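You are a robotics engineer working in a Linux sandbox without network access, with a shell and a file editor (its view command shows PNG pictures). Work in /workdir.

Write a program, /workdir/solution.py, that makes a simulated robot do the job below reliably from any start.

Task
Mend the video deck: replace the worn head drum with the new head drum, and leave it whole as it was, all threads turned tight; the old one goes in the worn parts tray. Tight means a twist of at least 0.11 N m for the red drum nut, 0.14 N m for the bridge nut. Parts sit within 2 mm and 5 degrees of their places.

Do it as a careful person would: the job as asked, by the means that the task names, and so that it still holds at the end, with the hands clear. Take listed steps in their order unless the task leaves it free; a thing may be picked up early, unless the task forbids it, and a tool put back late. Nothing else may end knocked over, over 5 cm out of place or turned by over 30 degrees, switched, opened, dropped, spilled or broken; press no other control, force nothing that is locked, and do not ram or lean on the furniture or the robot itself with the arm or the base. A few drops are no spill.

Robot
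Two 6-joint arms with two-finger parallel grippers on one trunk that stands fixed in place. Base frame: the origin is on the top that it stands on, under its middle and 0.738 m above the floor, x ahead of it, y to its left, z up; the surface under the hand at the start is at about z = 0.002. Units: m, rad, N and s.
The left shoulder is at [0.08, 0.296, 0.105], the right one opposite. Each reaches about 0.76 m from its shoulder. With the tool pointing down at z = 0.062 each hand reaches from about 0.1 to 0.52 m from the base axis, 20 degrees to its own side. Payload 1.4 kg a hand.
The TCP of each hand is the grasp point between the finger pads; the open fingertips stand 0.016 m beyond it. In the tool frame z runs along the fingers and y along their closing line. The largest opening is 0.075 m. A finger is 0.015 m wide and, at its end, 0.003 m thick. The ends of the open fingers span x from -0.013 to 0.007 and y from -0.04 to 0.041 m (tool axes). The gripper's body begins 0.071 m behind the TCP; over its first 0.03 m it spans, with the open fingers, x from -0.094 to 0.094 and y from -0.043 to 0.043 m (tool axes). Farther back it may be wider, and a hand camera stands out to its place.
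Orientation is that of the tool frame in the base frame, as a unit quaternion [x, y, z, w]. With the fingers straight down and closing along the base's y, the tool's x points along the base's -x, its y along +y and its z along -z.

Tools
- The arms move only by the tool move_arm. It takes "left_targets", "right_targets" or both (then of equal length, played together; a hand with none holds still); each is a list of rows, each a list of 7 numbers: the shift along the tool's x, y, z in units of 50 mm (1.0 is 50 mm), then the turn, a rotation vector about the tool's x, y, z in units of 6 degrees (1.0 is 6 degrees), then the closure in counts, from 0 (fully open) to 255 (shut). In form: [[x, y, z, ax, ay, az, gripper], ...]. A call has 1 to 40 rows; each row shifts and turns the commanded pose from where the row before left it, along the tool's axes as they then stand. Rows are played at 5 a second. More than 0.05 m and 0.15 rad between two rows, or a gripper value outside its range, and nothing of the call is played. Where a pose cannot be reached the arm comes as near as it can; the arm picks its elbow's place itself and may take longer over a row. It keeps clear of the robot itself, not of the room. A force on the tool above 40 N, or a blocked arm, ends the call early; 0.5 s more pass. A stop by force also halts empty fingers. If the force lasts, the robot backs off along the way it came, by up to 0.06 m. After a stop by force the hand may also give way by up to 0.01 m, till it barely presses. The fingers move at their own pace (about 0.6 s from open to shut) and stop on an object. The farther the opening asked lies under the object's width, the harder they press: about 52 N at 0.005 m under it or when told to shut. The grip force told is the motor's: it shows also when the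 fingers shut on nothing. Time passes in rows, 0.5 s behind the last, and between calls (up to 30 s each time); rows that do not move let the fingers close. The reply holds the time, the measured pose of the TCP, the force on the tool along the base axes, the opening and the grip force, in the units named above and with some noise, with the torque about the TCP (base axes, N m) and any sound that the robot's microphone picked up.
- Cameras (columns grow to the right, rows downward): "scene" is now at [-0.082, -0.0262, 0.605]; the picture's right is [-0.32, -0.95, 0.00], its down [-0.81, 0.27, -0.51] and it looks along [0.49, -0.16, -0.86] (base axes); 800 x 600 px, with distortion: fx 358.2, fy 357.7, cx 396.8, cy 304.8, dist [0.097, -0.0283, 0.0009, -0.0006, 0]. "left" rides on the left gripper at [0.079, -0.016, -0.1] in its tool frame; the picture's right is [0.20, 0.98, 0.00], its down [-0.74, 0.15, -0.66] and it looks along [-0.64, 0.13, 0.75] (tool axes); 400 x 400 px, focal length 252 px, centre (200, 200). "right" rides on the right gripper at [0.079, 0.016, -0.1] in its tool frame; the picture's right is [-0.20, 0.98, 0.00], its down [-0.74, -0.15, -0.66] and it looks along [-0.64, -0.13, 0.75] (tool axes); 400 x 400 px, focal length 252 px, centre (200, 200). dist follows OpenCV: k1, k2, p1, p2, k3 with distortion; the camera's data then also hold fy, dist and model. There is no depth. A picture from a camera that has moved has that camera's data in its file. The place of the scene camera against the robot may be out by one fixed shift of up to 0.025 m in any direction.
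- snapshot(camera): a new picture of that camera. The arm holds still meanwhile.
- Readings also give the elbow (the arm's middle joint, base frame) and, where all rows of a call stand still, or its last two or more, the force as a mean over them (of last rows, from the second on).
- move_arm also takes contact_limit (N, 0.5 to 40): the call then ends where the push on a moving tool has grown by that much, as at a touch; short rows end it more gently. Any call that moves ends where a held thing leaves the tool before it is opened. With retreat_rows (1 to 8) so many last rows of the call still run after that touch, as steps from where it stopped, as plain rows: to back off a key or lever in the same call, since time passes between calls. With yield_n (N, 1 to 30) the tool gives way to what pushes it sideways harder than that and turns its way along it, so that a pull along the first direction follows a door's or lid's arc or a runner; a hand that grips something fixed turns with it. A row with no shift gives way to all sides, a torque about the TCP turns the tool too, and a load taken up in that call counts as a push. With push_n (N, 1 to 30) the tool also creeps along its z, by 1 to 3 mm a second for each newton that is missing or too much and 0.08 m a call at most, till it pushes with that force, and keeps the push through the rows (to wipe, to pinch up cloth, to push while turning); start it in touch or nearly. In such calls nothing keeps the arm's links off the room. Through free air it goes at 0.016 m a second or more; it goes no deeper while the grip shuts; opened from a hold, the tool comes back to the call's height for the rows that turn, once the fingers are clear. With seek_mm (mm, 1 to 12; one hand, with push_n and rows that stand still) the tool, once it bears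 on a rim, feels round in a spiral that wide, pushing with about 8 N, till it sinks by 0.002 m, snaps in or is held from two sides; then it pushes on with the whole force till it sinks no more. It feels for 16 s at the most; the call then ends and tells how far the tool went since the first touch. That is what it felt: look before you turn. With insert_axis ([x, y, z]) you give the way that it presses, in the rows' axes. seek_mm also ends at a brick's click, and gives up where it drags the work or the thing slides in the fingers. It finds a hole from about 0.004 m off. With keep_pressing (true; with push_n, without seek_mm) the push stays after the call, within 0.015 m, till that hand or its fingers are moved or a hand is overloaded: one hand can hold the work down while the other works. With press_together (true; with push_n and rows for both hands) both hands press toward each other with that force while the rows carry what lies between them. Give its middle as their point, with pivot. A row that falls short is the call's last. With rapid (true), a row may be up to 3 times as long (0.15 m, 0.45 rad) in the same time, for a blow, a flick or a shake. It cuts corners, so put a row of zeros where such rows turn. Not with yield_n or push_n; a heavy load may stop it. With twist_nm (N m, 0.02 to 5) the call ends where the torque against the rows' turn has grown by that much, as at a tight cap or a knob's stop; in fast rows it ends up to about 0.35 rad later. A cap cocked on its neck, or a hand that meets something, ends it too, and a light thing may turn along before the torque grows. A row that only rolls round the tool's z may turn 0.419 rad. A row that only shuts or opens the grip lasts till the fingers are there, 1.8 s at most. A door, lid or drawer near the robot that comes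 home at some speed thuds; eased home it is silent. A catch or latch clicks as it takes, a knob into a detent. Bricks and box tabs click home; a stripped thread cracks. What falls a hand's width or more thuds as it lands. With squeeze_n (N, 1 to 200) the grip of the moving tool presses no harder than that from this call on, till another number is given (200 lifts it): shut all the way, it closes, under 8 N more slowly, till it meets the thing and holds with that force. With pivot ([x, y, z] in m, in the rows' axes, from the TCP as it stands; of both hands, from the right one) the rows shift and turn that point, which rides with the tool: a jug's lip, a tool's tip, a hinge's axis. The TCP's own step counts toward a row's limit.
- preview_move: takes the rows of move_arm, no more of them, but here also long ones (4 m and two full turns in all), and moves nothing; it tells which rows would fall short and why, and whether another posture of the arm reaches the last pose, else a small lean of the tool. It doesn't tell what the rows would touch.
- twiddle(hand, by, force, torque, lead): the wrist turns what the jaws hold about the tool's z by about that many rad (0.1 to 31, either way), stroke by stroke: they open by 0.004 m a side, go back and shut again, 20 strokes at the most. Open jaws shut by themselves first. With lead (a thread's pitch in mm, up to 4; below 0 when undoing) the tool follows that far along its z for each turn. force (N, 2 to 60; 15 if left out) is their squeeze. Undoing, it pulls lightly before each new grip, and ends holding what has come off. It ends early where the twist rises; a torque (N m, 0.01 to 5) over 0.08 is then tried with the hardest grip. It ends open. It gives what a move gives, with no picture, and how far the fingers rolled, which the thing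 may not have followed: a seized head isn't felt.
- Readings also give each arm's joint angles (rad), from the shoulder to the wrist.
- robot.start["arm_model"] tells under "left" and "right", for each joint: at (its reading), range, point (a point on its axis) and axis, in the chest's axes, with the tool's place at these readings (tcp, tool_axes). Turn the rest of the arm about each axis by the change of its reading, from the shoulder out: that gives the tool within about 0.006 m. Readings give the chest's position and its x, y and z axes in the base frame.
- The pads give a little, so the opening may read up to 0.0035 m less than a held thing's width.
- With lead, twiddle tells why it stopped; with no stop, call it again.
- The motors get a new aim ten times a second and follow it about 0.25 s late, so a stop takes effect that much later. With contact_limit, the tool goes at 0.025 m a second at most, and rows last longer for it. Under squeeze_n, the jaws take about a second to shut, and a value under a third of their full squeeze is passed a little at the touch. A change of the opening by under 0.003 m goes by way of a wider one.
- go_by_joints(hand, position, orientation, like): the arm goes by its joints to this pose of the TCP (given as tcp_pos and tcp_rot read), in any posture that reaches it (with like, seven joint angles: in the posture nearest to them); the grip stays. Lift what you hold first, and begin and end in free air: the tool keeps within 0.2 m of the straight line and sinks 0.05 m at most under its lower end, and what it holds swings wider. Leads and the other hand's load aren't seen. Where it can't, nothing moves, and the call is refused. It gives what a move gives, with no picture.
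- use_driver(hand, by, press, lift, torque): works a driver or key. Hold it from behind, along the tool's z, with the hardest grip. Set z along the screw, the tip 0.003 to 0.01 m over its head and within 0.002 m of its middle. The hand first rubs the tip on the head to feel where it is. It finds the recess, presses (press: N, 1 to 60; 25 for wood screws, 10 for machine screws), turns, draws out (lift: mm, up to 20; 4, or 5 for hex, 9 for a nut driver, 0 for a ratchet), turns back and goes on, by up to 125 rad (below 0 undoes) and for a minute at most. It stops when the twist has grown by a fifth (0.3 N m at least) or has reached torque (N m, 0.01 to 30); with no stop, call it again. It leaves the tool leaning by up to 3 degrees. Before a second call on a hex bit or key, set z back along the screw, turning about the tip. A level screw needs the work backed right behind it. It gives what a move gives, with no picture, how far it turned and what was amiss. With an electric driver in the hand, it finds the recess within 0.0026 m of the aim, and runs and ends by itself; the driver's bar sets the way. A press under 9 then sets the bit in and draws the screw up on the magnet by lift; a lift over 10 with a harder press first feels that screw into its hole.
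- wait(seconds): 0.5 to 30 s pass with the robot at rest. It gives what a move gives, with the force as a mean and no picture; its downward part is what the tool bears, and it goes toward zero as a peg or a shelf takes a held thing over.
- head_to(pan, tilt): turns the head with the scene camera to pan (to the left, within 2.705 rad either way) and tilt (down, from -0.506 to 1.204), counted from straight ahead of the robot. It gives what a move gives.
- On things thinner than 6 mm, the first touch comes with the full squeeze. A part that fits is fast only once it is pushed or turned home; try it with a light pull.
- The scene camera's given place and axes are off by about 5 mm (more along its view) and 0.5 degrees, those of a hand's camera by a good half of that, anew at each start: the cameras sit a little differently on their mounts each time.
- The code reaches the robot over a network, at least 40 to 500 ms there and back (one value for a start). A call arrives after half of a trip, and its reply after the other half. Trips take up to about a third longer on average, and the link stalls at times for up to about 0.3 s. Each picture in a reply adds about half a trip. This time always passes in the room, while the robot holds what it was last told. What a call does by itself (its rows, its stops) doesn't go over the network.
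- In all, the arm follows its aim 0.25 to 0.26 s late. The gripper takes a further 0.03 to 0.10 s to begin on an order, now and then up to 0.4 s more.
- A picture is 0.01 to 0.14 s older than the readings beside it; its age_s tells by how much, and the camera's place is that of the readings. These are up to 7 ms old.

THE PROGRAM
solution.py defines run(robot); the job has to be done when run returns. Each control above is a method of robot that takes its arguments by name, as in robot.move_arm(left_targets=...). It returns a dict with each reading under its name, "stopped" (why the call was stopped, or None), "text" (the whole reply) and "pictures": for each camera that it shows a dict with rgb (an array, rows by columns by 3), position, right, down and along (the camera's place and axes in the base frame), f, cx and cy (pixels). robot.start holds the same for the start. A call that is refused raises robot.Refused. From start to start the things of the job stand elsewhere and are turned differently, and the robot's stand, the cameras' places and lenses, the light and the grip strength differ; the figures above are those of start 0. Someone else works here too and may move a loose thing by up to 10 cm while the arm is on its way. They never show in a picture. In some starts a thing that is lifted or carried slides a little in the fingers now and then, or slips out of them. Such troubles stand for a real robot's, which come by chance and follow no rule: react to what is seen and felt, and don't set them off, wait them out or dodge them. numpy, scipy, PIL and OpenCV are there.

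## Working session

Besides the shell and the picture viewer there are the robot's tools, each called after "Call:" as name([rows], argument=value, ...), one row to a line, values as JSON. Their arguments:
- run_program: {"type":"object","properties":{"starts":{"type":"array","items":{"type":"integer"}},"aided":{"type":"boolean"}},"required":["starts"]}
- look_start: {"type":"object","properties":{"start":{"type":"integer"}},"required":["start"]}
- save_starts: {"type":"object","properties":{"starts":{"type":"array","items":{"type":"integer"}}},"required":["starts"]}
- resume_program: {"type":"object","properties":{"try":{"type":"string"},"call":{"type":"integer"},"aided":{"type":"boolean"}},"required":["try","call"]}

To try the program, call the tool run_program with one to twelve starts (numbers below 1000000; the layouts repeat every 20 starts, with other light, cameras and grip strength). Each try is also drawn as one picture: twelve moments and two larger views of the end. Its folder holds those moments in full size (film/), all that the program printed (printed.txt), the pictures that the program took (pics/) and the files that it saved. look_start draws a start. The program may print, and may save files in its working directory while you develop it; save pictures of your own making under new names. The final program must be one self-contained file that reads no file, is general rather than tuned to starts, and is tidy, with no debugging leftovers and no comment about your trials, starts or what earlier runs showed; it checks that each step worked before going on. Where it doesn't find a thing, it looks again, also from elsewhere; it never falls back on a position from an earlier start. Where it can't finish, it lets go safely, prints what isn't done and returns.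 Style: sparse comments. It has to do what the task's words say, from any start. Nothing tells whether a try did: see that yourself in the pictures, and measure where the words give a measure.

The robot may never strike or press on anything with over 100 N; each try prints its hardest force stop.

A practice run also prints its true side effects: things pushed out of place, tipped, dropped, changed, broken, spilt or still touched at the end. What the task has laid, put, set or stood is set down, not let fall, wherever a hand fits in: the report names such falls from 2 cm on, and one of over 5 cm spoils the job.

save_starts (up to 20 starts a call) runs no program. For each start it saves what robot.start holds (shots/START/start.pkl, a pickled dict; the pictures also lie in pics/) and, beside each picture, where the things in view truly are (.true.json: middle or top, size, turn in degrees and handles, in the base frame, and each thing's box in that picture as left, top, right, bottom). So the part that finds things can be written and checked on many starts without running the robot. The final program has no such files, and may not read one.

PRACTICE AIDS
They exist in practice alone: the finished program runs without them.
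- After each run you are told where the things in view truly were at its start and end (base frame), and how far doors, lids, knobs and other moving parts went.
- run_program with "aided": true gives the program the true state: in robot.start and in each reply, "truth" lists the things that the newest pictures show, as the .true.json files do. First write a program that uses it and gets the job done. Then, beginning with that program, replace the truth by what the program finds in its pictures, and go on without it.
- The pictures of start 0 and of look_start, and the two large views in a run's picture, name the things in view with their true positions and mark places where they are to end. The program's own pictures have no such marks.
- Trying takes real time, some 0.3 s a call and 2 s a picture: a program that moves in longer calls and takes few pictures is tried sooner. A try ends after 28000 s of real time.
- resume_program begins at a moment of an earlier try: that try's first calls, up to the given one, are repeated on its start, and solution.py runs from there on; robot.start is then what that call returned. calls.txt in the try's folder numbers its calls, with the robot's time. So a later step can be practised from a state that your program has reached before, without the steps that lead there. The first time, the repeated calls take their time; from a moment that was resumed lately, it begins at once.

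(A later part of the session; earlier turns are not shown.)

Call:
run_program(starts=[0,1,2,3])

```text
start 0: the program ran to its end; ended at 902 s after 271 calls; force stops 0; side effects: none; picture: runs/016_start0/film.png
truly, at the start (base frame, m): video deck middle [0.354, -0.177, 0.056], turned -50.0 degrees; new head drum middle [0.522, -0.371, 0.023], turned -13.0 degrees; drum rotor middle [0.373, -0.161, 0.071], turned -50.0 degrees; earth bridge middle [0.373, -0.161, 0.097], turned -50.0 degrees; bridge nut middle [0.332, -0.112, 0.11], turned -50.0 degrees; bridge nut middle [0.414, -0.21, 0.11], turned -50.0 degrees; worn head drum middle [0.373, -0.161, 0.055], turned -50.0 degrees; worn parts tray top [0.128, -0.083, 0.006], turned -28.0 degrees; drum pad middle [0.495, -0.363, 0.007], turned -27.0 degrees; video deck leaflet middle [0.607, -0.055, 0.135], turned -43.0 degrees; worn parts tray middle [0.128, -0.083, 0.017], turned -28.0 degrees
truly, at the end (base frame, m): video deck middle [0.354, -0.177, 0.056], turned -50.0 degrees; new head drum middle [0.522, -0.371, 0.023], turned -13.0 degrees; drum rotor middle [0.373, -0.161, 0.071], turned -50.0 degrees; earth bridge middle [0.373, -0.161, 0.097], turned -50.0 degrees; bridge nut middle [0.332, -0.112, 0.11], turned -50.0 degrees; bridge nut middle [0.414, -0.21, 0.11], turned -50.0 degrees; worn head drum middle [0.373, -0.161, 0.055], turned -50.0 degrees; worn parts tray top [0.128, -0.083, 0.006], turned -28.0 degrees; drum pad middle [0.495, -0.363, 0.007], turned -27.0 degrees; worn parts tray middle [0.128, -0.083, 0.017], turned -28.0 degrees; video deck leaflet middle [0.607, -0.055, 0.135], turned -43.0 degrees
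GAVE UP in find the deck, the tray and the new head drum the new head drum is not in sight
mishaps: ['the new head drum is not in sight call 61', 'the new head drum is not in sight call 126', 'the new head drum is not in sight call 191', 'the new head drum is not in sight call 256']

start 1: the program ran to its end; ended at 985 s after 271 calls; force stops 0; side effects: none; picture: runs/016_start1/film.png
truly, at the start (base frame, m): video deck middle [0.407, -0.25, 0.056], turned -60.0 degrees; new head drum middle [0.542, -0.39, 0.022], turned -114.0 degrees; drum rotor middle [0.429, -0.237, 0.071], turned -60.0 degrees; earth bridge middle [0.429, -0.237, 0.097], turned -60.0 degrees; red drum nut middle [0.429, -0.237, 0.083], turned -60.0 degrees; bridge nut middle [0.397, -0.182, 0.11], turned -60.0 degrees; bridge nut middle [0.461, -0.293, 0.11], turned -60.0 degrees; worn head drum middle [0.429, -0.237, 0.055], turned -60.0 degrees; worn parts tray top [0.266, -0.004, 0.006], turned -64.0 degrees; drum pad middle [0.588, -0.391, 0.007], turned -74.0 degrees; worn parts tray middle [0.266, -0.004, 0.017], turned -64.0 degrees; video deck leaflet middle [0.557, 0.052, 0.135], turned -49.0 degrees
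truly, at the end (base frame, m): video deck middle [0.407, -0.25, 0.056], turned -60.0 degrees; new head drum middle [0.542, -0.39, 0.022], turned -114.0 degrees; drum rotor middle [0.429, -0.237, 0.071], turned -60.0 degrees; earth bridge middle [0.429, -0.237, 0.097], turned -60.0 degrees; bridge nut middle [0.397, -0.182, 0.11], turned -60.0 degrees; bridge nut middle [0.461, -0.293, 0.11], turned -60.0 degrees; worn head drum middle [0.429, -0.237, 0.055], turned -60.0 degrees; worn parts tray top [0.266, -0.004, 0.006], turned -64.0 degrees; worn parts tray middle [0.266, -0.004, 0.017], turned -64.0 degrees; video deck leaflet middle [0.557, 0.052, 0.135], turned -49.0 degrees; drum pad middle [0.588, -0.391, 0.007], turned -74.0 degrees
GAVE UP in find the deck, the tray and the new head drum the new head drum is not in sight
mishaps: ['the new head drum is not in sight call 61', 'the new head drum is not in sight call 126', 'the new head drum is not in sight call 191', 'the new head drum is not in sight call 256']

start 2: the program ran to its end; ended at 942 s after 271 calls; force stops 0; side effects: none; picture: runs/016_start2/film.png
truly, at the start (base frame, m): video deck middle [0.396, -0.248, 0.056], turned -58.0 degrees; new head drum middle [0.337, -0.454, 0.011], turned 13.0 degrees; drum rotor middle [0.417, -0.235, 0.071], turned -58.0 degrees; earth bridge middle [0.417, -0.235, 0.097], turned -58.0 degrees; red drum nut middle [0.417, -0.235, 0.083], turned -58.0 degrees; bridge nut middle [0.383, -0.18, 0.11], turned -58.0 degrees; bridge nut middle [0.451, -0.289, 0.11], turned -58.0 degrees; worn head drum middle [0.417, -0.235, 0.055], turned -58.0 degrees; worn parts tray top [0.26, -0.028, 0.006], turned -60.0 degrees; drum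 pad middle [0.552, -0.413, 0.007], turned -45.0 degrees; video deck leaflet middle [0.642, -0.137, 0.135], turned -40.0 degrees; worn parts tray middle [0.26, -0.028, 0.017], turned -60.0 degrees
truly, at the end (base frame, m): video deck middle [0.396, -0.248, 0.056], turned -58.0 degrees; new head drum middle [0.337, -0.454, 0.011], turned 13.0 degrees; drum rotor middle [0.417, -0.235, 0.071], turned -58.0 degrees; earth bridge middle [0.417, -0.235, 0.097], turned -58.0 degrees; red drum nut middle [0.417, -0.235, 0.083], turned -58.0 degrees; bridge nut middle [0.383, -0.18, 0.11], turned -58.0 degrees; bridge nut middle [0.451, -0.289, 0.11], turned -58.0 degrees; worn head drum middle [0.417, -0.235, 0.055], turned -58.0 degrees; worn parts tray top [0.26, -0.028, 0.006], turned -60.0 degrees; drum pad middle [0.552, -0.413, 0.007], turned -45.0 degrees; worn parts tray middle [0.26, -0.028, 0.017], turned -60.0 degrees
GAVE UP in find the deck, the tray and the new head drum the new head drum is not in sight
mishaps: ['the new head drum is not in sight call 61', 'the new head drum is not in sight call 126', 'the new head drum is not in sight call 191', 'the new head drum is not in sight call 256']

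start 3: the program ran to its end; ended at 946 s after 271 calls; force stops 0; side effects: none; picture: runs/016_start3/film.png
truly, at the start (base frame, m): video deck middle [0.413, -0.254, 0.056], turned -34.0 degrees; new head drum middle [0.704, -0.327, 0.019], turned 38.0 degrees; drum rotor middle [0.427, -0.233, 0.071], turned -34.0 degrees; earth bridge middle [0.427, -0.233, 0.097], turned -34.0 degrees; red drum nut middle [0.427, -0.233, 0.083], turned -34.0 degrees; bridge nut middle [0.374, -0.198, 0.11], turned -34.0 degrees; bridge nut middle [0.48, -0.269, 0.11], turned -34.0 degrees; worn head drum middle [0.427, -0.233, 0.055], turned -34.0 degrees; worn parts tray top [0.227, -0.09, 0.006], turned -70.0 degrees; drum pad middle [0.641, -0.32, 0.007], turned -17.0 degrees; worn parts tray middle [0.227, -0.09, 0.017], turned -70.0 degrees; video deck leaflet middle [0.617, -0.013, 0.135], turned -49.0 degrees
truly, at the end (base frame, m): video deck middle [0.413, -0.254, 0.056], turned -34.0 degrees; new head drum middle [0.704, -0.327, 0.019], turned 38.0 degrees; drum rotor middle [0.427, -0.233, 0.071], turned -34.0 degrees; earth bridge middle [0.427, -0.233, 0.097], turned -34.0 degrees; bridge nut middle [0.374, -0.198, 0.11], turned -34.0 degrees; bridge nut middle [0.48, -0.269, 0.11], turned -34.0 degrees; worn head drum middle [0.427, -0.233, 0.055], turned -34.0 degrees; worn parts tray top [0.227, -0.09, 0.006], turned -70.0 degrees; worn parts tray middle [0.227, -0.09, 0.017], turned -70.0 degrees; video deck leaflet middle [0.617, -0.013, 0.135], turned -49.0 degrees; drum pad middle [0.641, -0.32, 0.007], turned -17.0 degrees
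GAVE UP in find the deck, the tray and the new head drum the new head drum is not in sight
mishaps: ['the new head drum is not in sight call 61', 'the new head drum is not in sight call 126', 'the new head drum is not in sight call 191', 'the new head drum is not in sight call 256']
```

```bash
cd /workdir; ls; ls runs | tail -20; cat mk.sh; wc -l src/*
```

```text
arm0.py
arm1.py
ba0.py
ba1.py
ba2.py
ba3.py
ba4.py
ba5.py
c0.pkl
dv.py
e1.py
e10.py
e11.py
e12.py
e2.py
e3.py
e4.py
e5.py
e6.py
e7.py
e8.py
e9.py
f0.py
f1.py
f2.py
fp.json
it1.pkl
k1.pkl
k1.py
k2.py
k3.py
kin.py
lib0.py
m0.py
m1.py
main.py
mk.sh
old_solution.py
p0.json
p1.json
p2.json
p3.json
pics
runs
shots
solution.py
src
start0
summ.py
t1.py
t2.py
t3.py
t4.py
t5.py
v
vis0.py
vw.py
x0.py
008_start3
008_start30
008_start7
008_start8
009_start14
009_start21
009_start23
009_start8
010_start0
010_start21
011_start0
012_start0
013_start0
013_start21
014_start0
015_start0
016_start0
016_start1
016_start2
016_start3
#!/bin/bash
# usage: mk.sh final | mk.sh "RESUME=None;LAST=99" [extra.py]
cd /workdir; cat src/a_vision.py src/b_arm.py src/c_job.py > main.py
if [ "$1" = final ]; then cp main.py solution.py; else ( cat main.py src/dev.py; echo "RESUME=None;LAST=99;SKIP=();TRIES=4"; echo "$1"; shift; cat "$@" /dev/null ) > solution.py; fi
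python3 -c "import solution"
  438 src/a_vision.py
  277 src/b_arm.py
  647 src/c_job.py
   96 src/dev.py
 1458 total
```

```bash
cd /workdir; cat src/a_vision.py
```

```text
"""Swap the head drum of a video deck, using the right arm.

Lengths are in mm and poses are 4x4 matrices in the base frame. Things are found
by fitting edge models to pictures. The deck also serves as the gauge against
which the readings of the soft arm are corrected.
"""
import copy
from collections import namedtuple
from functools import partial

import cv2
import numpy as np
from scipy.spatial.transform import Rotation

UP = np.array([0.0, 0.0, 1.0])
ARM_AXIS = np.array([60.0, -300.0, 0.0])
PINCH = np.array([-1.5, 0.0, 9.0])  # the point between the pads, in the tool frame
SAFE_HEIGHT = 155
PITCH = 0.8
THREAD_LENGTH = 5.0
SQUEEZE = 35


class Mishap(Exception):
    """A step went wrong in a way that another go may put right."""


# ---------------------------------------------------------------- geometry

def frame(turn=np.eye(3), place=(0, 0, 0)):
    pose = np.eye(4)
    pose[:3, :3], pose[:3, 3] = turn, place
    return pose


def rot(vector):
    return cv2.Rodrigues(np.array(vector, float))[0]


def rz(degrees):
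    return rot(UP * np.radians(degrees))


def rotvec(turn):
    return Rotation.from_matrix(turn).as_rotvec()


def inv(pose):
    return frame(pose[:3, :3].T, -pose[:3, :3].T @ pose[:3, 3])


def apply(pose, points):
    return np.asarray(points) @ pose[:3, :3].T + pose[:3, 3]


def unit(vectors):
    return vectors / np.maximum(np.linalg.norm(vectors, axis=-1, keepdims=True), 1e-9)


def shift(pose, by):
    return frame(pose[:3, :3], pose[:3, 3] + by)


def about(point, vector):
    turn = rot(vector)
    return frame(turn, point - turn @ point)


def twist(x):
    return frame(rot(x[3:]), x[:3])


def untwist(pose):
    return np.r_[pose[:3, 3], rotvec(pose[:3, :3])]


def wrap(degrees):
    return (degrees + 180) % 360 - 180


def heading(pose):
    return np.degrees(np.arctan2(-pose[0, 1], pose[1, 1]))


def tilt(pose):
    return np.degrees(np.arccos(np.clip(pose[2, 2], -1, 1)))


def level(pose, height):
    return frame(rz(heading(pose)), [pose[0, 3], pose[1, 3], height])


def apart(a, b):
    return np.hypot(*(a[:2, 3] - b[:2, 3]))


def azimuth(points):
    offset = np.asarray(points) - ARM_AXIS
    return np.degrees(np.arctan2(offset[..., 1], offset[..., 0]))


def radius(points):
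    return np.linalg.norm((np.asarray(points) - ARM_AXIS)[..., :2], axis=-1)


def polar(degrees, distance, height):
    return ARM_AXIS + rz(degrees) @ [distance, 0, height]


def hand(point, yaw, lean=0):
    """Tool pose with the pinch at a point, the fingers leaning forward from straight down."""
    turn = rz(yaw) @ rot([0, np.radians(180 - lean), 0])
    return frame(turn, np.asarray(point, float) - turn @ PINCH)


def lattice(span, step):
    ticks = np.arange(-(span // step), span // step + 1) * step
    return np.array([(x, y, 0.0) for x in ticks for y in ticks])


# ---------------------------------------------------------------- edge models

# A tint weighs the step in red, green and blue from outside an edge to inside it.
DARK, LIGHT, ANY = (-1 / 3,) * 3, (1 / 3,) * 3, (0, 0, 0)
YELLOW, WARM, RED, ORANGE = (0.5, 0.5, -1), (0.7, 0, -0.7), (1, -0.5, -0.5), (0.7, -0.7, 0)
GREEN, NOT_GREEN = (-0.5, 1, -0.5), (0.5, -1, 0.5)

Edges = namedtuple('Edges', 'points along outward tints')
Fit = namedtuple('Fit', 'pose share cov')


class Solid:
    """An upright cylinder (size: radius) or box (size: half sides). Without a tint it only hides."""

    def __init__(self, x, y, low, high, size, tint=None, count=12, yaw=0, rim=None):
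        self.pose = frame(rz(yaw), (x, y, 0))
        self.low, self.high, self.size = low, high, np.array(size, float)
        self.tint, self.count, self.rim = tint, count, rim
        self.opaque = high - low > 1.5

    def ring(self):
        if self.size.ndim == 0:
            angles = np.arange(self.count) * 2 * np.pi / self.count
            outward = np.c_[np.cos(angles), np.sin(angles), 0 * angles]
            return outward * self.size, outward
        points, outward = [], []
        for axis, count in enumerate(np.broadcast_to(self.count, 2)):
            for normal in np.eye(3)[1 - axis] * [[-1], [1]]:
                steps = (np.arange(count) + 0.5) / count * 2 - 1
                points += [normal + step * np.eye(3)[axis] for step in steps]
                outward += [normal] * count
        return np.array(points) * [*self.size, 0], np.array(outward)

    def flanks(self, eye):
        if self.size.ndim == 0:
            opening = np.arccos(min(self.size / (np.hypot(*eye[:2]) + 1e-6), 1))
            angles = np.arctan2(eye[1], eye[0]) + np.array([-opening, opening])
            outward = np.c_[np.cos(angles), np.sin(angles), 0 * angles][:2 if opening > 0.6 else 0]
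            return outward * self.size, outward
        outward = np.array([[1, 1, 0], [1, -1, 0], [-1, 1, 0], [-1, -1, 0.0]])
        corners = outward * [*self.size, 0]
        facing = (eye - corners) * outward > 0
        seen = facing[:, 0] != facing[:, 1]
        return corners[seen], outward[seen]

    def edges(self, eye):
        """The outline as seen from eye; with rim, the whole upper rim in place of the foot."""
        eye = apply(inv(self.pose), eye)
        points, outward = self.ring()
        near = ((eye - points) * outward).sum(1) > 0
        heights = np.where(near & (self.rim is None), self.low, self.high)
        found = [(points + np.outer(heights, UP), np.cross(UP, outward), outward)]
        if self.high - self.low > 4:
            points, outward = self.flanks(eye)
            for height in np.linspace(self.low, self.high, 9)[1::2]:
                found.append((points + UP * height, 0 * points + UP, outward))
        points, along, outward = map(np.vstack, zip(*found))
        back = self.pose[:3, :3].T
        return Edges(apply(self.pose, points), along @ back, outward @ back, 0 * points + self.tint)

    def hides(self, eye, points, pad=0.7):
        eye = apply(inv(self.pose), eye)
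        rays = apply(inv(self.pose), points) - eye
        rays[np.abs(rays) < 1e-9] = 1e-9
        spans = [np.array([[self.low - eye[2]], [self.high + pad - eye[2]]]) / rays[:, 2]]
        sides = np.array([[-1], [1]])
        if self.size.ndim == 0:
            a, b = (rays[:, :2] ** 2).sum(1), rays[:, :2] @ eye[:2]
            c = eye[:2] @ eye[:2] - (self.size + pad) ** 2
            spans.append((sides * np.sqrt(np.maximum(b * b - a * c, 0)) - b) / a)
        else:
            spans += [(sides * (self.size[k] + pad) - eye[k]) / rays[:, k] for k in (0, 1)]
        enter, leave = np.min(spans, 1).max(0), np.max(spans, 1).min(0)
        ahead = enter < 1 - (3 * pad + 0.5) / np.linalg.norm(rays, axis=1)
        return (enter < leave) & (leave > 0) & ahead & (points[:, 2] < self.high - 0.1)

    def gap(self, points):
        """Distance of points from the solid, taken as reaching down to the table."""
        local = apply(inv(self.pose), points)
        if self.size.ndim == 0:
            beside = np.linalg.norm(local[..., :2], axis=-1) - self.size
        else:
            beside = (np.abs(local[..., :2]) - self.size).max(-1)
        return np.maximum(beside, local[..., 2] - self.high)

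    def hull(self):
        points = self.ring()[0]
        return apply(self.pose, np.vstack([points + UP * self.low, points + UP * self.high]))

    def placed(self, pose, tinted):
        other = copy.copy(self)
        other.pose = level(pose, 0) @ self.pose
        other.low, other.high = self.low + pose[2, 3], self.high + pose[2, 3]
        other.tint = self.tint if tinted else None
        return other


class Strand:
    """A straight edge of something dark."""
    opaque, tint = False, DARK

    def __init__(self, start, end, outward, count):
        points = np.linspace(start, end, 2 * count + 1)[1::2]
        self.line = Edges(points, *(0 * points + row for row in (unit(end - start), outward, DARK)))

    def edges(self, eye):
        return self.line


def pick_rows(edges, rows):
    return Edges(*(column[rows] for column in edges))


def outline(model, eye):
    found = [(piece, piece.edges(eye)) for piece in model if piece.tint is not None]
    edges = Edges(*map(np.vstack, zip(*(edges for _, edges in found))))
    hidden = np.zeros(len(edges.points), bool)
    for solid in model:
        if solid.opaque:
            own = np.concatenate([[piece is solid] * len(e.points) for piece, e in found])
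            hidden |= solid.hides(eye, edges.points) & ~own
    return pick_rows(edges, ~hidden)


def deck_model():
    model = [Solid(0, 0, 25.5, 25.5, (120, 90), WARM, (30, 22)),
             Solid(-74, 71.5, 28, 28, (26, 11.5), WARM, (12, 6)),
             Solid(102, -8, 26.8, 46.3, 7.8, DARK, 20),
             Solid(0, 25, 22, 44, 33), Solid(0, 25, 44, 84, 3),
             Solid(-100, 12, 22, 40, (6, 6)), Solid(95, 68, 22, 44, (14, 12))]
    for side in (-1, 1):
        model += [Solid(50 * side, -56, 26.7, 31.2, 18.9, DARK, 36), Solid(50 * side, -56, 27, 44, 8),
                  Solid(43.1 * side, 2.8, 26.5, 26.5, (25.15, 3.4), DARK, (12, 2), yaw=82 * side),
                  Solid(64 * side, 25, 22, 91, 7.5), Solid(64 * side, 25, 91, 111, 2.5)]
        model += [Solid(104 * side, y, 27.5, 28.5, 2.3, LIGHT, 8) for y in (-74, 74)]
    for x, y in (40, -22), (-40, -22), (-88, -8), (92, -22):
        model += [Solid(x, y, 28.5, 30, 4.6, YELLOW), Solid(x, y, 27, 45, 2.5)]
    return model


def bridge_model():
    return [Solid(0, 0, 3.4, 12.3, (76.9, 15), GREEN, (30, 7)),
            Solid(0, 0, 12.6, 12.6, (30.2, 4.2), ORANGE, (15, 2)),
            Solid(-64, 0, 12.3, 12.3, 3.2, DARK), Solid(64, 0, 12.3, 12.3, 3.2, DARK)]


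def bridge_nut_model():
    return [Solid(0, 0, 4.2, 14, 10.9, WARM, 32), Solid(0, 0, 14, 14, 2.7, DARK)]


def drum_nut_model():
    return [Solid(0, 0, 5.1, 14, 12, RED, 32), Solid(0, 0, 14, 14, 3.2, DARK)]


def rotor_model():
    magnets = [Solid(*(rz(angle) @ [15.7, 0, 0])[:2], 10.2, 10.2, 3.3, WARM, 8) for angle in range(0, 360, 40)]
    return [Solid(0, 0, 0.9, 10, 21, ANY, 48), Solid(0, 0, 10, 10, 3.2, DARK, 16)] + magnets


def drum_model():
    return [Solid(0, 0, 0, 11.5, 31.1, ANY, 40, rim=True), Solid(0, 0, 12, 21.9, 13.9, ANY, 28, rim=True),
            Solid(0, 0, 12.65, 12.65, 24, GREEN, 48), Solid(0, 0, 12.65, 12.65, 16.9, NOT_GREEN, 32),
            Solid(0, 0, 22.5, 22.5, 3.2, DARK, 16)]


def tray_model():
    return [Solid(0, 0, 0, 30, (65, 65), YELLOW, 20), Solid(0, 0, 30, 30, (60, 60), DARK, 12)]


def finger_corners(opening):
    """Each finger's outline in the tool frame, from its outer root round the tip to its inner root."""
    left = [(5.7, -22.6, -48.4), (5.1, -7.5, -11.3), (5.1, -2.5, 15.7),
            (3.4, -0.4, 16.8), (-7.9, 0.0, 14.8), (-42.9, -2.0, -24.6)]
    right = [(4.5, 23.1, -49.1), (4.3, 7.6, -11.4), (4.1, 2.7, 16.7),
             (4.1, 0.0, 15.3), (-8.2, -0.6, 12.0), (-43.2, 1.4, -24.3)]
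    spread = np.array([0, opening / 2, 0])
    return left - spread, right + spread


def finger_model(opening):
    model = []
    for corners, side in zip(finger_corners(opening), (-1, 1)):
        outward = [(0, side, 0)] * 2 + [UP] + [(0, -side, 0)] * 2
        model += map(Strand, corners, corners[1:], outward, (16, 16, 2, 6, 24))
    return model


# ---------------------------------------------------------------- pictures

class View:
    """A picture without distortion, its camera's pose and the mask of what is not hidden in it."""

    def __init__(self, picture):
        image = picture['rgb']
        self.focal, self.middle = picture['f'], np.array([picture['cx'], picture['cy']]) - 0.5
        if 'dist' in picture:
            lens, plain = (np.array([[self.focal, 0, self.middle[0]], [0, fy, self.middle[1]], [0, 0, 1]])
                           for fy in (picture['fy'], self.focal))
            image = cv2.undistort(image, lens, np.array(picture['dist'], float), None, plain)
        axes = Rotation.from_matrix(np.c_[picture['right'], picture['down'], picture['along']])
        self.pose = frame(axes.as_matrix(), np.array(picture['position']) * 1000)
        self.image = image.astype(np.float32)
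        self.free = np.pad(np.ones(np.subtract(image.shape[:2], 6), bool), 3)
        self.slopes = None

    def pixels(self, points):
        local = (points - self.pose[:3, 3]) @ self.pose[:3, :3]
        return self.middle + self.focal * local[..., :2] / np.maximum(local[..., 2:], 1.0)

    def sample(self, layer, pixels):
        index = np.rint(pixels).astype(int)
        return layer[index[..., 1].clip(0, layer.shape[0] - 1), index[..., 0].clip(0, layer.shape[1] - 1)]

    def cover(self, polygon):
        mask = cv2.fillPoly(np.zeros(self.free.shape, np.uint8), [np.rint(polygon).astype(np.int32)], 1)
        self.free &= cv2.dilate(mask, cv2.getStructuringElement(cv2.MORPH_ELLIPSE, (7, 7))) == 0
        self.slopes = None

    def cover_thing(self, model, pose):
        points = apply(pose, np.vstack([solid.hull() for solid in model]))
        self.cover(cv2.convexHull(self.pixels(points).astype(np.float32)))

    def contrast(self):
        """Relative slope of each colour along the columns and the rows."""
        if self.slopes is None:
            smooth = cv2.GaussianBlur(self.image, (0, 0), 1.5)
            brightness = cv2.GaussianBlur(self.image, (0, 0), 3) + 12
            slopes = [cv2.Sobel(smooth, -1, *order, ksize=1) / brightness for order in ((1, 0), (0, 1))]
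            self.slopes = -1.5 * np.concatenate(slopes, 2) * self.free[..., None]
        return self.slopes

    def project(self, model, pose):
        """The model's visible edges with their pixels and outward normals."""
        edges = outline(model, apply(inv(pose), self.pose[:3, 3]))
        pixels = self.pixels(apply(pose, edges.points))
        along, outward = (self.pixels(apply(pose, edges.points + 0.1 * way)) - pixels
                          for way in (edges.along, edges.outward))
        normals = unit(along)[:, ::-1] * [-1, 1]
        return edges, pixels, normals * np.sign((outward * normals).sum(1, keepdims=True))

    def probe(self, pixels, normals, tints, reach):
        """Offset and strength of the likeliest edge along each normal."""
        offsets = np.arange(-reach - 3, reach + 3.1, 0.5)
        lines = pixels[:, None] + offsets[:, None] * normals[:, None]
        aside = normals[:, None, ::-1] * [-0.8, 0.8]
        profile = np.mean([cv2.remap(self.image, (lines + k * aside).astype(np.float32), None, cv2.INTER_LINEAR,
                                     borderMode=cv2.BORDER_REPLICATE) for k in (-1, 0, 1)], 0)
        profile = cv2.GaussianBlur(profile, (5, 1), 1.0)
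        steps, offsets = profile[:, :-4] - profile[:, 4:], offsets[2:-2]
        brightness = cv2.blur(profile, (13, 1))[:, 2:-2] + 12
        relative, untinted = steps / brightness, ~tints.any(1, keepdims=True)
        answer = np.where(untinted, 0.6 * np.linalg.norm(relative, axis=2), (relative * tints[:, None]).sum(2))
        peaks = (answer >= np.roll(answer, 1, 1)) & (answer > np.roll(answer, -1, 1)) & (np.abs(offsets) <= reach)
        rows, last = np.arange(len(pixels)), len(offsets) - 2
        best = np.argmax(peaks * answer * np.exp(-0.85 * (offsets / reach) ** 2), 1).clip(1, last)
        tints = np.where(untinted, 0.6 * unit(relative[rows, best]), tints)
        answer = (steps * (tints / brightness[rows, best])[:, None]).sum(2)
        around = np.array([[-1], [0], [1]])
        for _ in range(2):
            best = (best + np.argmax(answer[rows, best + around], 0) - 1).clip(1, last)
        a, b, c = answer[rows, best + around]
        found = offsets[best] + 0.25 * np.clip((a - c) / np.minimum(a - 2 * b + c, -1e-6), -1, 1)
        return found, b * (np.abs(found) <= reach)

    def track(self, model, prior, spread, reaches=(6, 4, 2, 2), centre=(0, 0, 0)):
        """Fit a model near a prior pose. spread is the prior's deviation in mm and rad about centre."""
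        info, x, pivot = np.diag(1 / np.square(spread)), np.zeros(6), frame(place=centre)

        def pose(x):
            return prior @ pivot @ twist(x) @ inv(pivot)

        for reach in reaches:
            edges, pixels, normals = self.project(model, pose(x))
            seen = self.sample(self.free, pixels)
            if seen.sum() < 12:
                return Fit(prior, 0.0, None)
            edges, pixels, normals = pick_rows(edges, seen), pixels[seen], normals[seen]
            offsets, strengths = self.probe(pixels, normals, edges.tints, reach)
            goals, trust = (pixels * normals).sum(1) + offsets, np.clip((strengths - 0.04) / 0.15, 0, 1)

            def miss(x):
                return goals - (self.pixels(apply(pose(x), edges.points)) * normals).sum(1)

            for _ in range(4):
                error = miss(x)
                slope = np.array([(error - miss(x + d)) / d.sum() for d in np.diag([0.01] * 3 + [1e-4] * 3)])
                weighted = slope * trust / (1 + (4 * error / reach) ** 2) ** 2 / (reach / 2) ** 2
                normal = weighted @ slope.T + info
                x = x + np.linalg.solve(normal, weighted @ error - info @ x)
        agreeing = ((np.abs(error) < 1) & (trust > 0.3)).sum()
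        return Fit(pose(x), agreeing / max(seen.sum(), 0.35 * len(seen)), np.linalg.inv(normal))

    def match(self, model, around, span, turns=(0,)):
        """Score and pose where the model fits best when slid and turned over the table."""
        slides = lattice(span, 2 * np.linalg.norm(around[:3, 3] - self.pose[:3, 3]) / self.focal)
        best = (0.0, around)
        for turn in turns:
            pose = around @ frame(rz(turn))
            edges, _, normals = self.project(model, pose)
            rows = np.flatnonzero(edges.tints.any(1))
            rows = rows[::len(rows) // 150 + 1]
            weights = (normals[rows, :, None] * edges.tints[rows, None]).reshape(-1, 6).astype(np.float32)
            slopes = self.sample(self.contrast(), self.pixels(apply(pose, edges.points[rows]) + slides[:, None]))
            scores = np.clip(np.einsum('spc,pc->sp', slopes, weights) / 0.12, -0.3, 1).mean(1)
            if scores.max() > best[0]:
                best = (scores.max(), shift(pose, slides[scores.argmax()]))
        return best

    def search(self, model, height, turns, places):
        """Matches in tiles round the given places, the best first."""
        found = [self.match(model, frame(place=[*place[:2], height]), 52, turns) for place in places
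                 if self.sample(self.free, self.pixels(place + lattice(50, 50))).any()]
        return sorted(found, key=lambda match: -match[0])

    def colour(self, points):
        return np.median(self.sample(self.image, self.pixels(points)), 0)
```

```bash
cd /workdir; cat src/b_arm.py
```

```text
# ---------------------------------------------------------------- the arm

class Chain:
    """The right arm's joints as the robot describes them."""

    def __init__(self, start):
        model, chest = start['arm_model']['right'], np.array(start['chest position'])
        self.joints = [k for k, (low, high) in enumerate(model['range']) if high > low]
        self.points = (np.array(model['point'])[self.joints] + chest) * 1000
        self.axes = unit(np.array(model['axis'])[self.joints])
        self.angles = np.array(model['at'])[self.joints]
        self.low, self.high = np.array(model['range'])[self.joints].T
        tool_axes = Rotation.from_matrix(np.array(model['tool_axes']).T).as_matrix()
        self.tool = frame(tool_axes, (np.array(model['tcp']) + chest) * 1000)

    def forward(self, angles):
        pose, axes, points = np.eye(4), [], []
        for axis, point, change in zip(self.axes, self.points, angles - self.angles):
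            axes.append(pose[:3, :3] @ axis)
            points.append(apply(pose, point))
            pose = pose @ about(point, axis * change)
        return pose @ self.tool, np.array(axes), np.array(points)

    def solve(self, pose):
        """Least margin to a joint limit (below 0: out of reach), and the joints' axes and points."""
        angles, bearing = self.angles.copy(), azimuth(pose[:3, 3])
        angles[[0, 5]] = np.radians([bearing, wrap(bearing - heading(pose))])
        for _ in range(20):
            tool, axes, points = self.forward(angles)
            error = np.r_[(pose[:3, 3] - tool[:3, 3]) / 300, rotvec(pose[:3, :3] @ tool[:3, :3].T)]
            if np.abs(error).max() < 1e-4:
                return min(*(angles - self.low), *(self.high - angles), angles[2] - 0.35), axes, points
            slope = np.c_[np.cross(axes, tool[:3, 3] - points) / 300, axes]
            step = np.linalg.solve(slope @ slope.T + 1e-4 * np.eye(6), slope @ error)
            angles += step * min(1, 0.5 / np.abs(step).max())
            angles[2] = max(angles[2], 0.2)
        return -1, axes, points


class Gauge:
    """Kalman filter over 6 joint offsets, 2 sags, the hand's mounting and the deck's x, y, z and yaw."""
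    SPREAD = np.array([.015, .015, .02, .035, .035, .035, .003, .003, 2, 2, 2, .01, .01, .01, 15, 15, .7, .1])
    DRIFT = np.r_[np.zeros(14), 0.1, 0.1, 0, 0.0005]
    CENTRE = np.array([0, 0, 50.0])

    def __init__(self, start):
        self.chain = Chain(start)
        self.state, self.cov = np.zeros(18), np.diag(self.SPREAD ** 2)
        self.state[7:10] = 0.004, 2, -0.7

    def bend(self, read, axes, points, state):
        offsets = state[:6].copy()
        places = np.array([points[1:3].mean(0), points[2:4].mean(0), points[4], apply(read, -90 * UP)])
        weights = np.outer([1.2, 0.9, 0.4, 0.8], -0.0098 * UP)
        for joint, usual in (1, 5), (2, 4):
            load = np.cross(places - points[joint], weights)[joint - 1:].sum(0) @ axes[joint]
            offsets[joint] += state[5 + joint] * (load - usual)
        error = np.eye(4)
        for axis, point, offset in zip(axes, points, offsets):
            error = error @ about(point, axis * offset)
        return error @ read @ twist(state[8:14])

    def true(self, read):
        return self.bend(read, *self.chain.solve(read)[1:], self.state)

    def aim(self, pose, rounds=3):
        """What must be commanded for the tool to be truly at pose."""
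        read = pose
        for _ in range(rounds):
            read = read @ inv(self.true(read)) @ pose
        return read

    def reaches(self, pose, margin=0.035):
        return self.chain.solve(self.aim(pose, 1))[0] > margin

    def deck(self, state=None):
        state = self.state if state is None else state
        return frame(rot(UP * state[17]), state[14:17])

    def place_deck(self, pose):
        for k, value in zip((14, 15, 17), (*pose[:2, 3], np.radians(heading(pose)))):
            self.cov[k] = self.cov[:, k] = 0
            self.state[k], self.cov[k, k] = value, self.SPREAD[k] ** 2

    def update(self, read, seen, cov):
        """Take in the deck's pose as seen from the tool; say no if the deck must have moved."""
        axes, points = self.chain.solve(read)[1:]
        centre = frame(place=self.CENTRE)

        def miss(state):
            return untwist(inv(self.bend(read, axes, points, state) @ seen @ centre) @ self.deck(state) @ centre)

        noise = cov + np.diag([0.4 ** 2] * 3 + [0.003 ** 2] * 3)
        prior, state = self.cov + np.diag(self.DRIFT ** 2), self.state
        for _ in range(3):
            error = miss(state)
            slope = np.array([(miss(state + d) - error) / d.sum() for d in np.diag(self.SPREAD * 1e-3)]).T
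            scatter = slope @ prior @ slope.T + noise
            gain = prior @ slope.T @ np.linalg.inv(scatter)
            news = error + slope @ (self.state - state)
            state = self.state - gain @ news
        if news @ np.linalg.solve(scatter, news) > 60:
            return False
        self.state, self.cov = state, prior - gain @ scatter @ gain.T
        return True


def blend(start, end, k):
    turn = rotvec(end[:3, :3] @ start[:3, :3].T)
    return frame(rot(turn * k) @ start[:3, :3], start[:3, 3] * (1 - k) + end[:3, 3] * k)


def between(start, end, step, angle):
    way = untwist(inv(start) @ end)
    count = int(np.ceil(max(1, np.linalg.norm(way[:3]) / step, np.linalg.norm(way[3:]) / angle)))
    return [blend(start, end, k) for k in np.linspace(0, 1, count + 1)[1:]]


def swivel(pose, centre, degrees, rise=0, step=18):
    parts = np.linspace(0, 1, int(abs(degrees) / step) + 2)[1:]
    return [shift(about(centre, UP * np.radians(degrees * k)) @ pose, UP * rise * k) for k in parts]


def closure_for(opening):
    return round(255 * (1 - opening / 75))


class Arm:
    """Moves the right hand to true poses and takes its pictures."""

    def __init__(self, robot):
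        self.robot, self.reading = robot, robot.start
        self.gauge = Gauge(robot.start)
        self.command, self.goal, self.trim = self.read, self.at, np.zeros(4)
        self.closure, self.squeeze, self.adrift = 0, SQUEEZE, False
        self.mount = self.camera = inv(self.read) @ View(robot.start['pictures']['right']).pose

    @property
    def read(self):
        turn = Rotation.from_quat(self.reading['right_tcp_rot']).as_matrix()
        return frame(turn, np.array(self.reading['right_tcp_pos']) * 1000)

    @property
    def at(self):
        return self.gauge.true(self.read)

    @property
    def width(self):
        return self.reading['right_opening'] * 1000

    @property
    def torque(self):
        return self.reading['right_wrist_torque'][2]

    def call(self, name, **arguments):
        try:
            reply = getattr(self.robot, name)(**arguments)
        except self.robot.Refused as refusal:
            raise Mishap(f'the robot refused: {refusal}') from refusal
        if 'right_tcp_pos' in reply:
            self.reading = reply
        return reply

    def play(self, commands, closures=None, **options):
        closures = closures or [self.closure] * len(commands)
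        for first in range(0, len(commands), 40):
            rows, command = [], self.command
            for target, closure in zip(commands[first:first + 40], closures[first:first + 40]):
                step = untwist(inv(command) @ target)
                step = np.r_[step[:3].round(1), step[3:].round(4)]  # as the robot rounds them
                command = command @ twist(step)
                rows.append([*(step[:3] / 50).tolist(), *np.degrees(step[3:] / 6).tolist(), closure])
            reply = self.call('move_arm', right_targets=rows, squeeze_n=self.squeeze, **options)
            self.command, self.closure = command, rows[-1][-1]
            if reply['stopped'] or 'out of reach' in reply['text']:
                self.command, self.goal, self.adrift = self.read, self.at, True
                raise Mishap(f"the arm stopped: {reply['stopped'] or 'out of reach'}")

    def aim(self, pose):
        turn = about(apply(pose, PINCH), UP * np.radians(self.trim[3]))
        return shift(self.gauge.aim(turn @ pose), self.trim[:3])

    def within_reach(self, pose):
        """The pose, leant outward as far as the arm needs to get there."""
        point = apply(pose, PINCH)
        axis = rz(azimuth(point)) @ [0, -1, 0]
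        for lean in range(0, 61, 2):
            leant = about(point, axis * np.radians(lean)) @ pose
            if self.gauge.reaches(leant, 0.015):
                return leant
        raise Mishap('a place is out of reach')

    def go(self, *poses, step=30):
        path = [self.command]
        for pose in map(self.within_reach, poses):
            path += between(path[-1], self.aim(pose), step, 0.12)
        self.goal = poses[-1]
        self.play(path[1:])

    def move(self, by, step=6):
        self.go(shift(self.goal, by), step=step)

    def travel(self, pose):
        """Rise, swing round the arm's axis above everything and come down on pose."""
        bearings = [azimuth(end[:3, 3]) for end in (self.goal, pose)]
        swings = [about(ARM_AXIS, UP * np.radians(bearing)) for bearing in bearings]
        first, last = inv(swings[0]) @ self.goal, inv(swings[1]) @ pose
        for end in first, last:
            end[0, 3], end[2, 3] = min(end[0, 3], ARM_AXIS[0] + 500), max(end[2, 3], SAFE_HEIGHT)
        count = max(len(between(first, last, 25, 0.1)), int(abs(bearings[1] - bearings[0]) / 4) + 1)
        path = between(self.goal, swings[0] @ first, 27, 1)
        for k in np.linspace(0, 1, count + 1)[1:]:
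            path.append(about(ARM_AXIS, UP * np.radians(np.interp(k, (0, 1), bearings))) @ blend(first, last, k))
        self.trim = np.zeros(4)
        self.go(*path, *between(path[-1], pose, 27, 1))

    def settle(self, tolerance=1.0):
        """Work off the lag of the soft joints in x, y, z and yaw."""
        for _ in range(6):
            at = self.at
            miss = np.r_[apply(self.goal, PINCH) - apply(at, PINCH), wrap(heading(self.goal) - heading(at))]
            if np.abs(miss * [1, 1, 0.7, 1]).max() < tolerance:
                break
            self.trim = np.clip(self.trim + 0.9 * miss, -14, 14)
            self.go(self.goal, step=4)

    def sink(self, depth):
        """Go down in short steps; say whether something held the hand up within depth."""
        heights = [self.at[2, 3]]
        while heights[0] - heights[-1] < depth:
            self.move(-3.5 * UP)
            heights.append(self.at[2, 3])
            if len(heights) > 3 and heights[-3] - heights[-1] < 1.5:
                return True
        return False

    def ease(self):
        """Stop pressing."""
        self.go(shift(self.goal, UP * (self.at[2, 3] - self.goal[2, 3] - 1)), step=4)

    def jaws(self, opening):
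        self.play([self.command], [closure_for(opening)])

    def regain(self):
        """After a stop the commanded pose is unknown, so give the robot a known one."""
        pose = self.read
        self.call('go_by_joints', hand='right', position=(pose[:3, 3] / 1000).tolist(),
                  orientation=Rotation.from_matrix(pose[:3, :3]).as_quat().tolist(),
                  like=list(self.reading['right_joint angles']))
        self.command, self.goal, self.adrift = pose, self.gauge.true(pose), False

    def picture(self):
        view = View(self.call('snapshot', camera='right')['pictures']['right'])
        view.read = view.pose @ inv(self.mount)
        view.tool = self.gauge.true(view.read)
        view.pose = view.tool @ self.camera
        return view

    def look(self):
        view = self.picture()
        for corners in finger_corners(self.width):
            inner, outer = view.pixels(apply(view.tool, corners[[-1, 0]]))
            pixels = view.pixels(apply(view.tool, corners))
            view.cover(np.vstack([pixels, 3 * inner - 2 * pixels[-2], 3 * outer - 2 * pixels[1]]))
        view.free[305:] = False
        return view

    def place_camera(self):
        """Find the camera's true seat on the hand from the fingers in its picture."""
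        view = self.picture()
        fit = view.track(finger_model(self.width), view.pose @ inv(self.mount), [3] * 3 + [0.007] * 3,
                         (12, 8, 5, 3, 2, 2), self.mount[:3, 3])
        if fit.share > 0.75:
            self.camera = inv(fit.pose) @ view.pose
        return fit.share > 0.75
```

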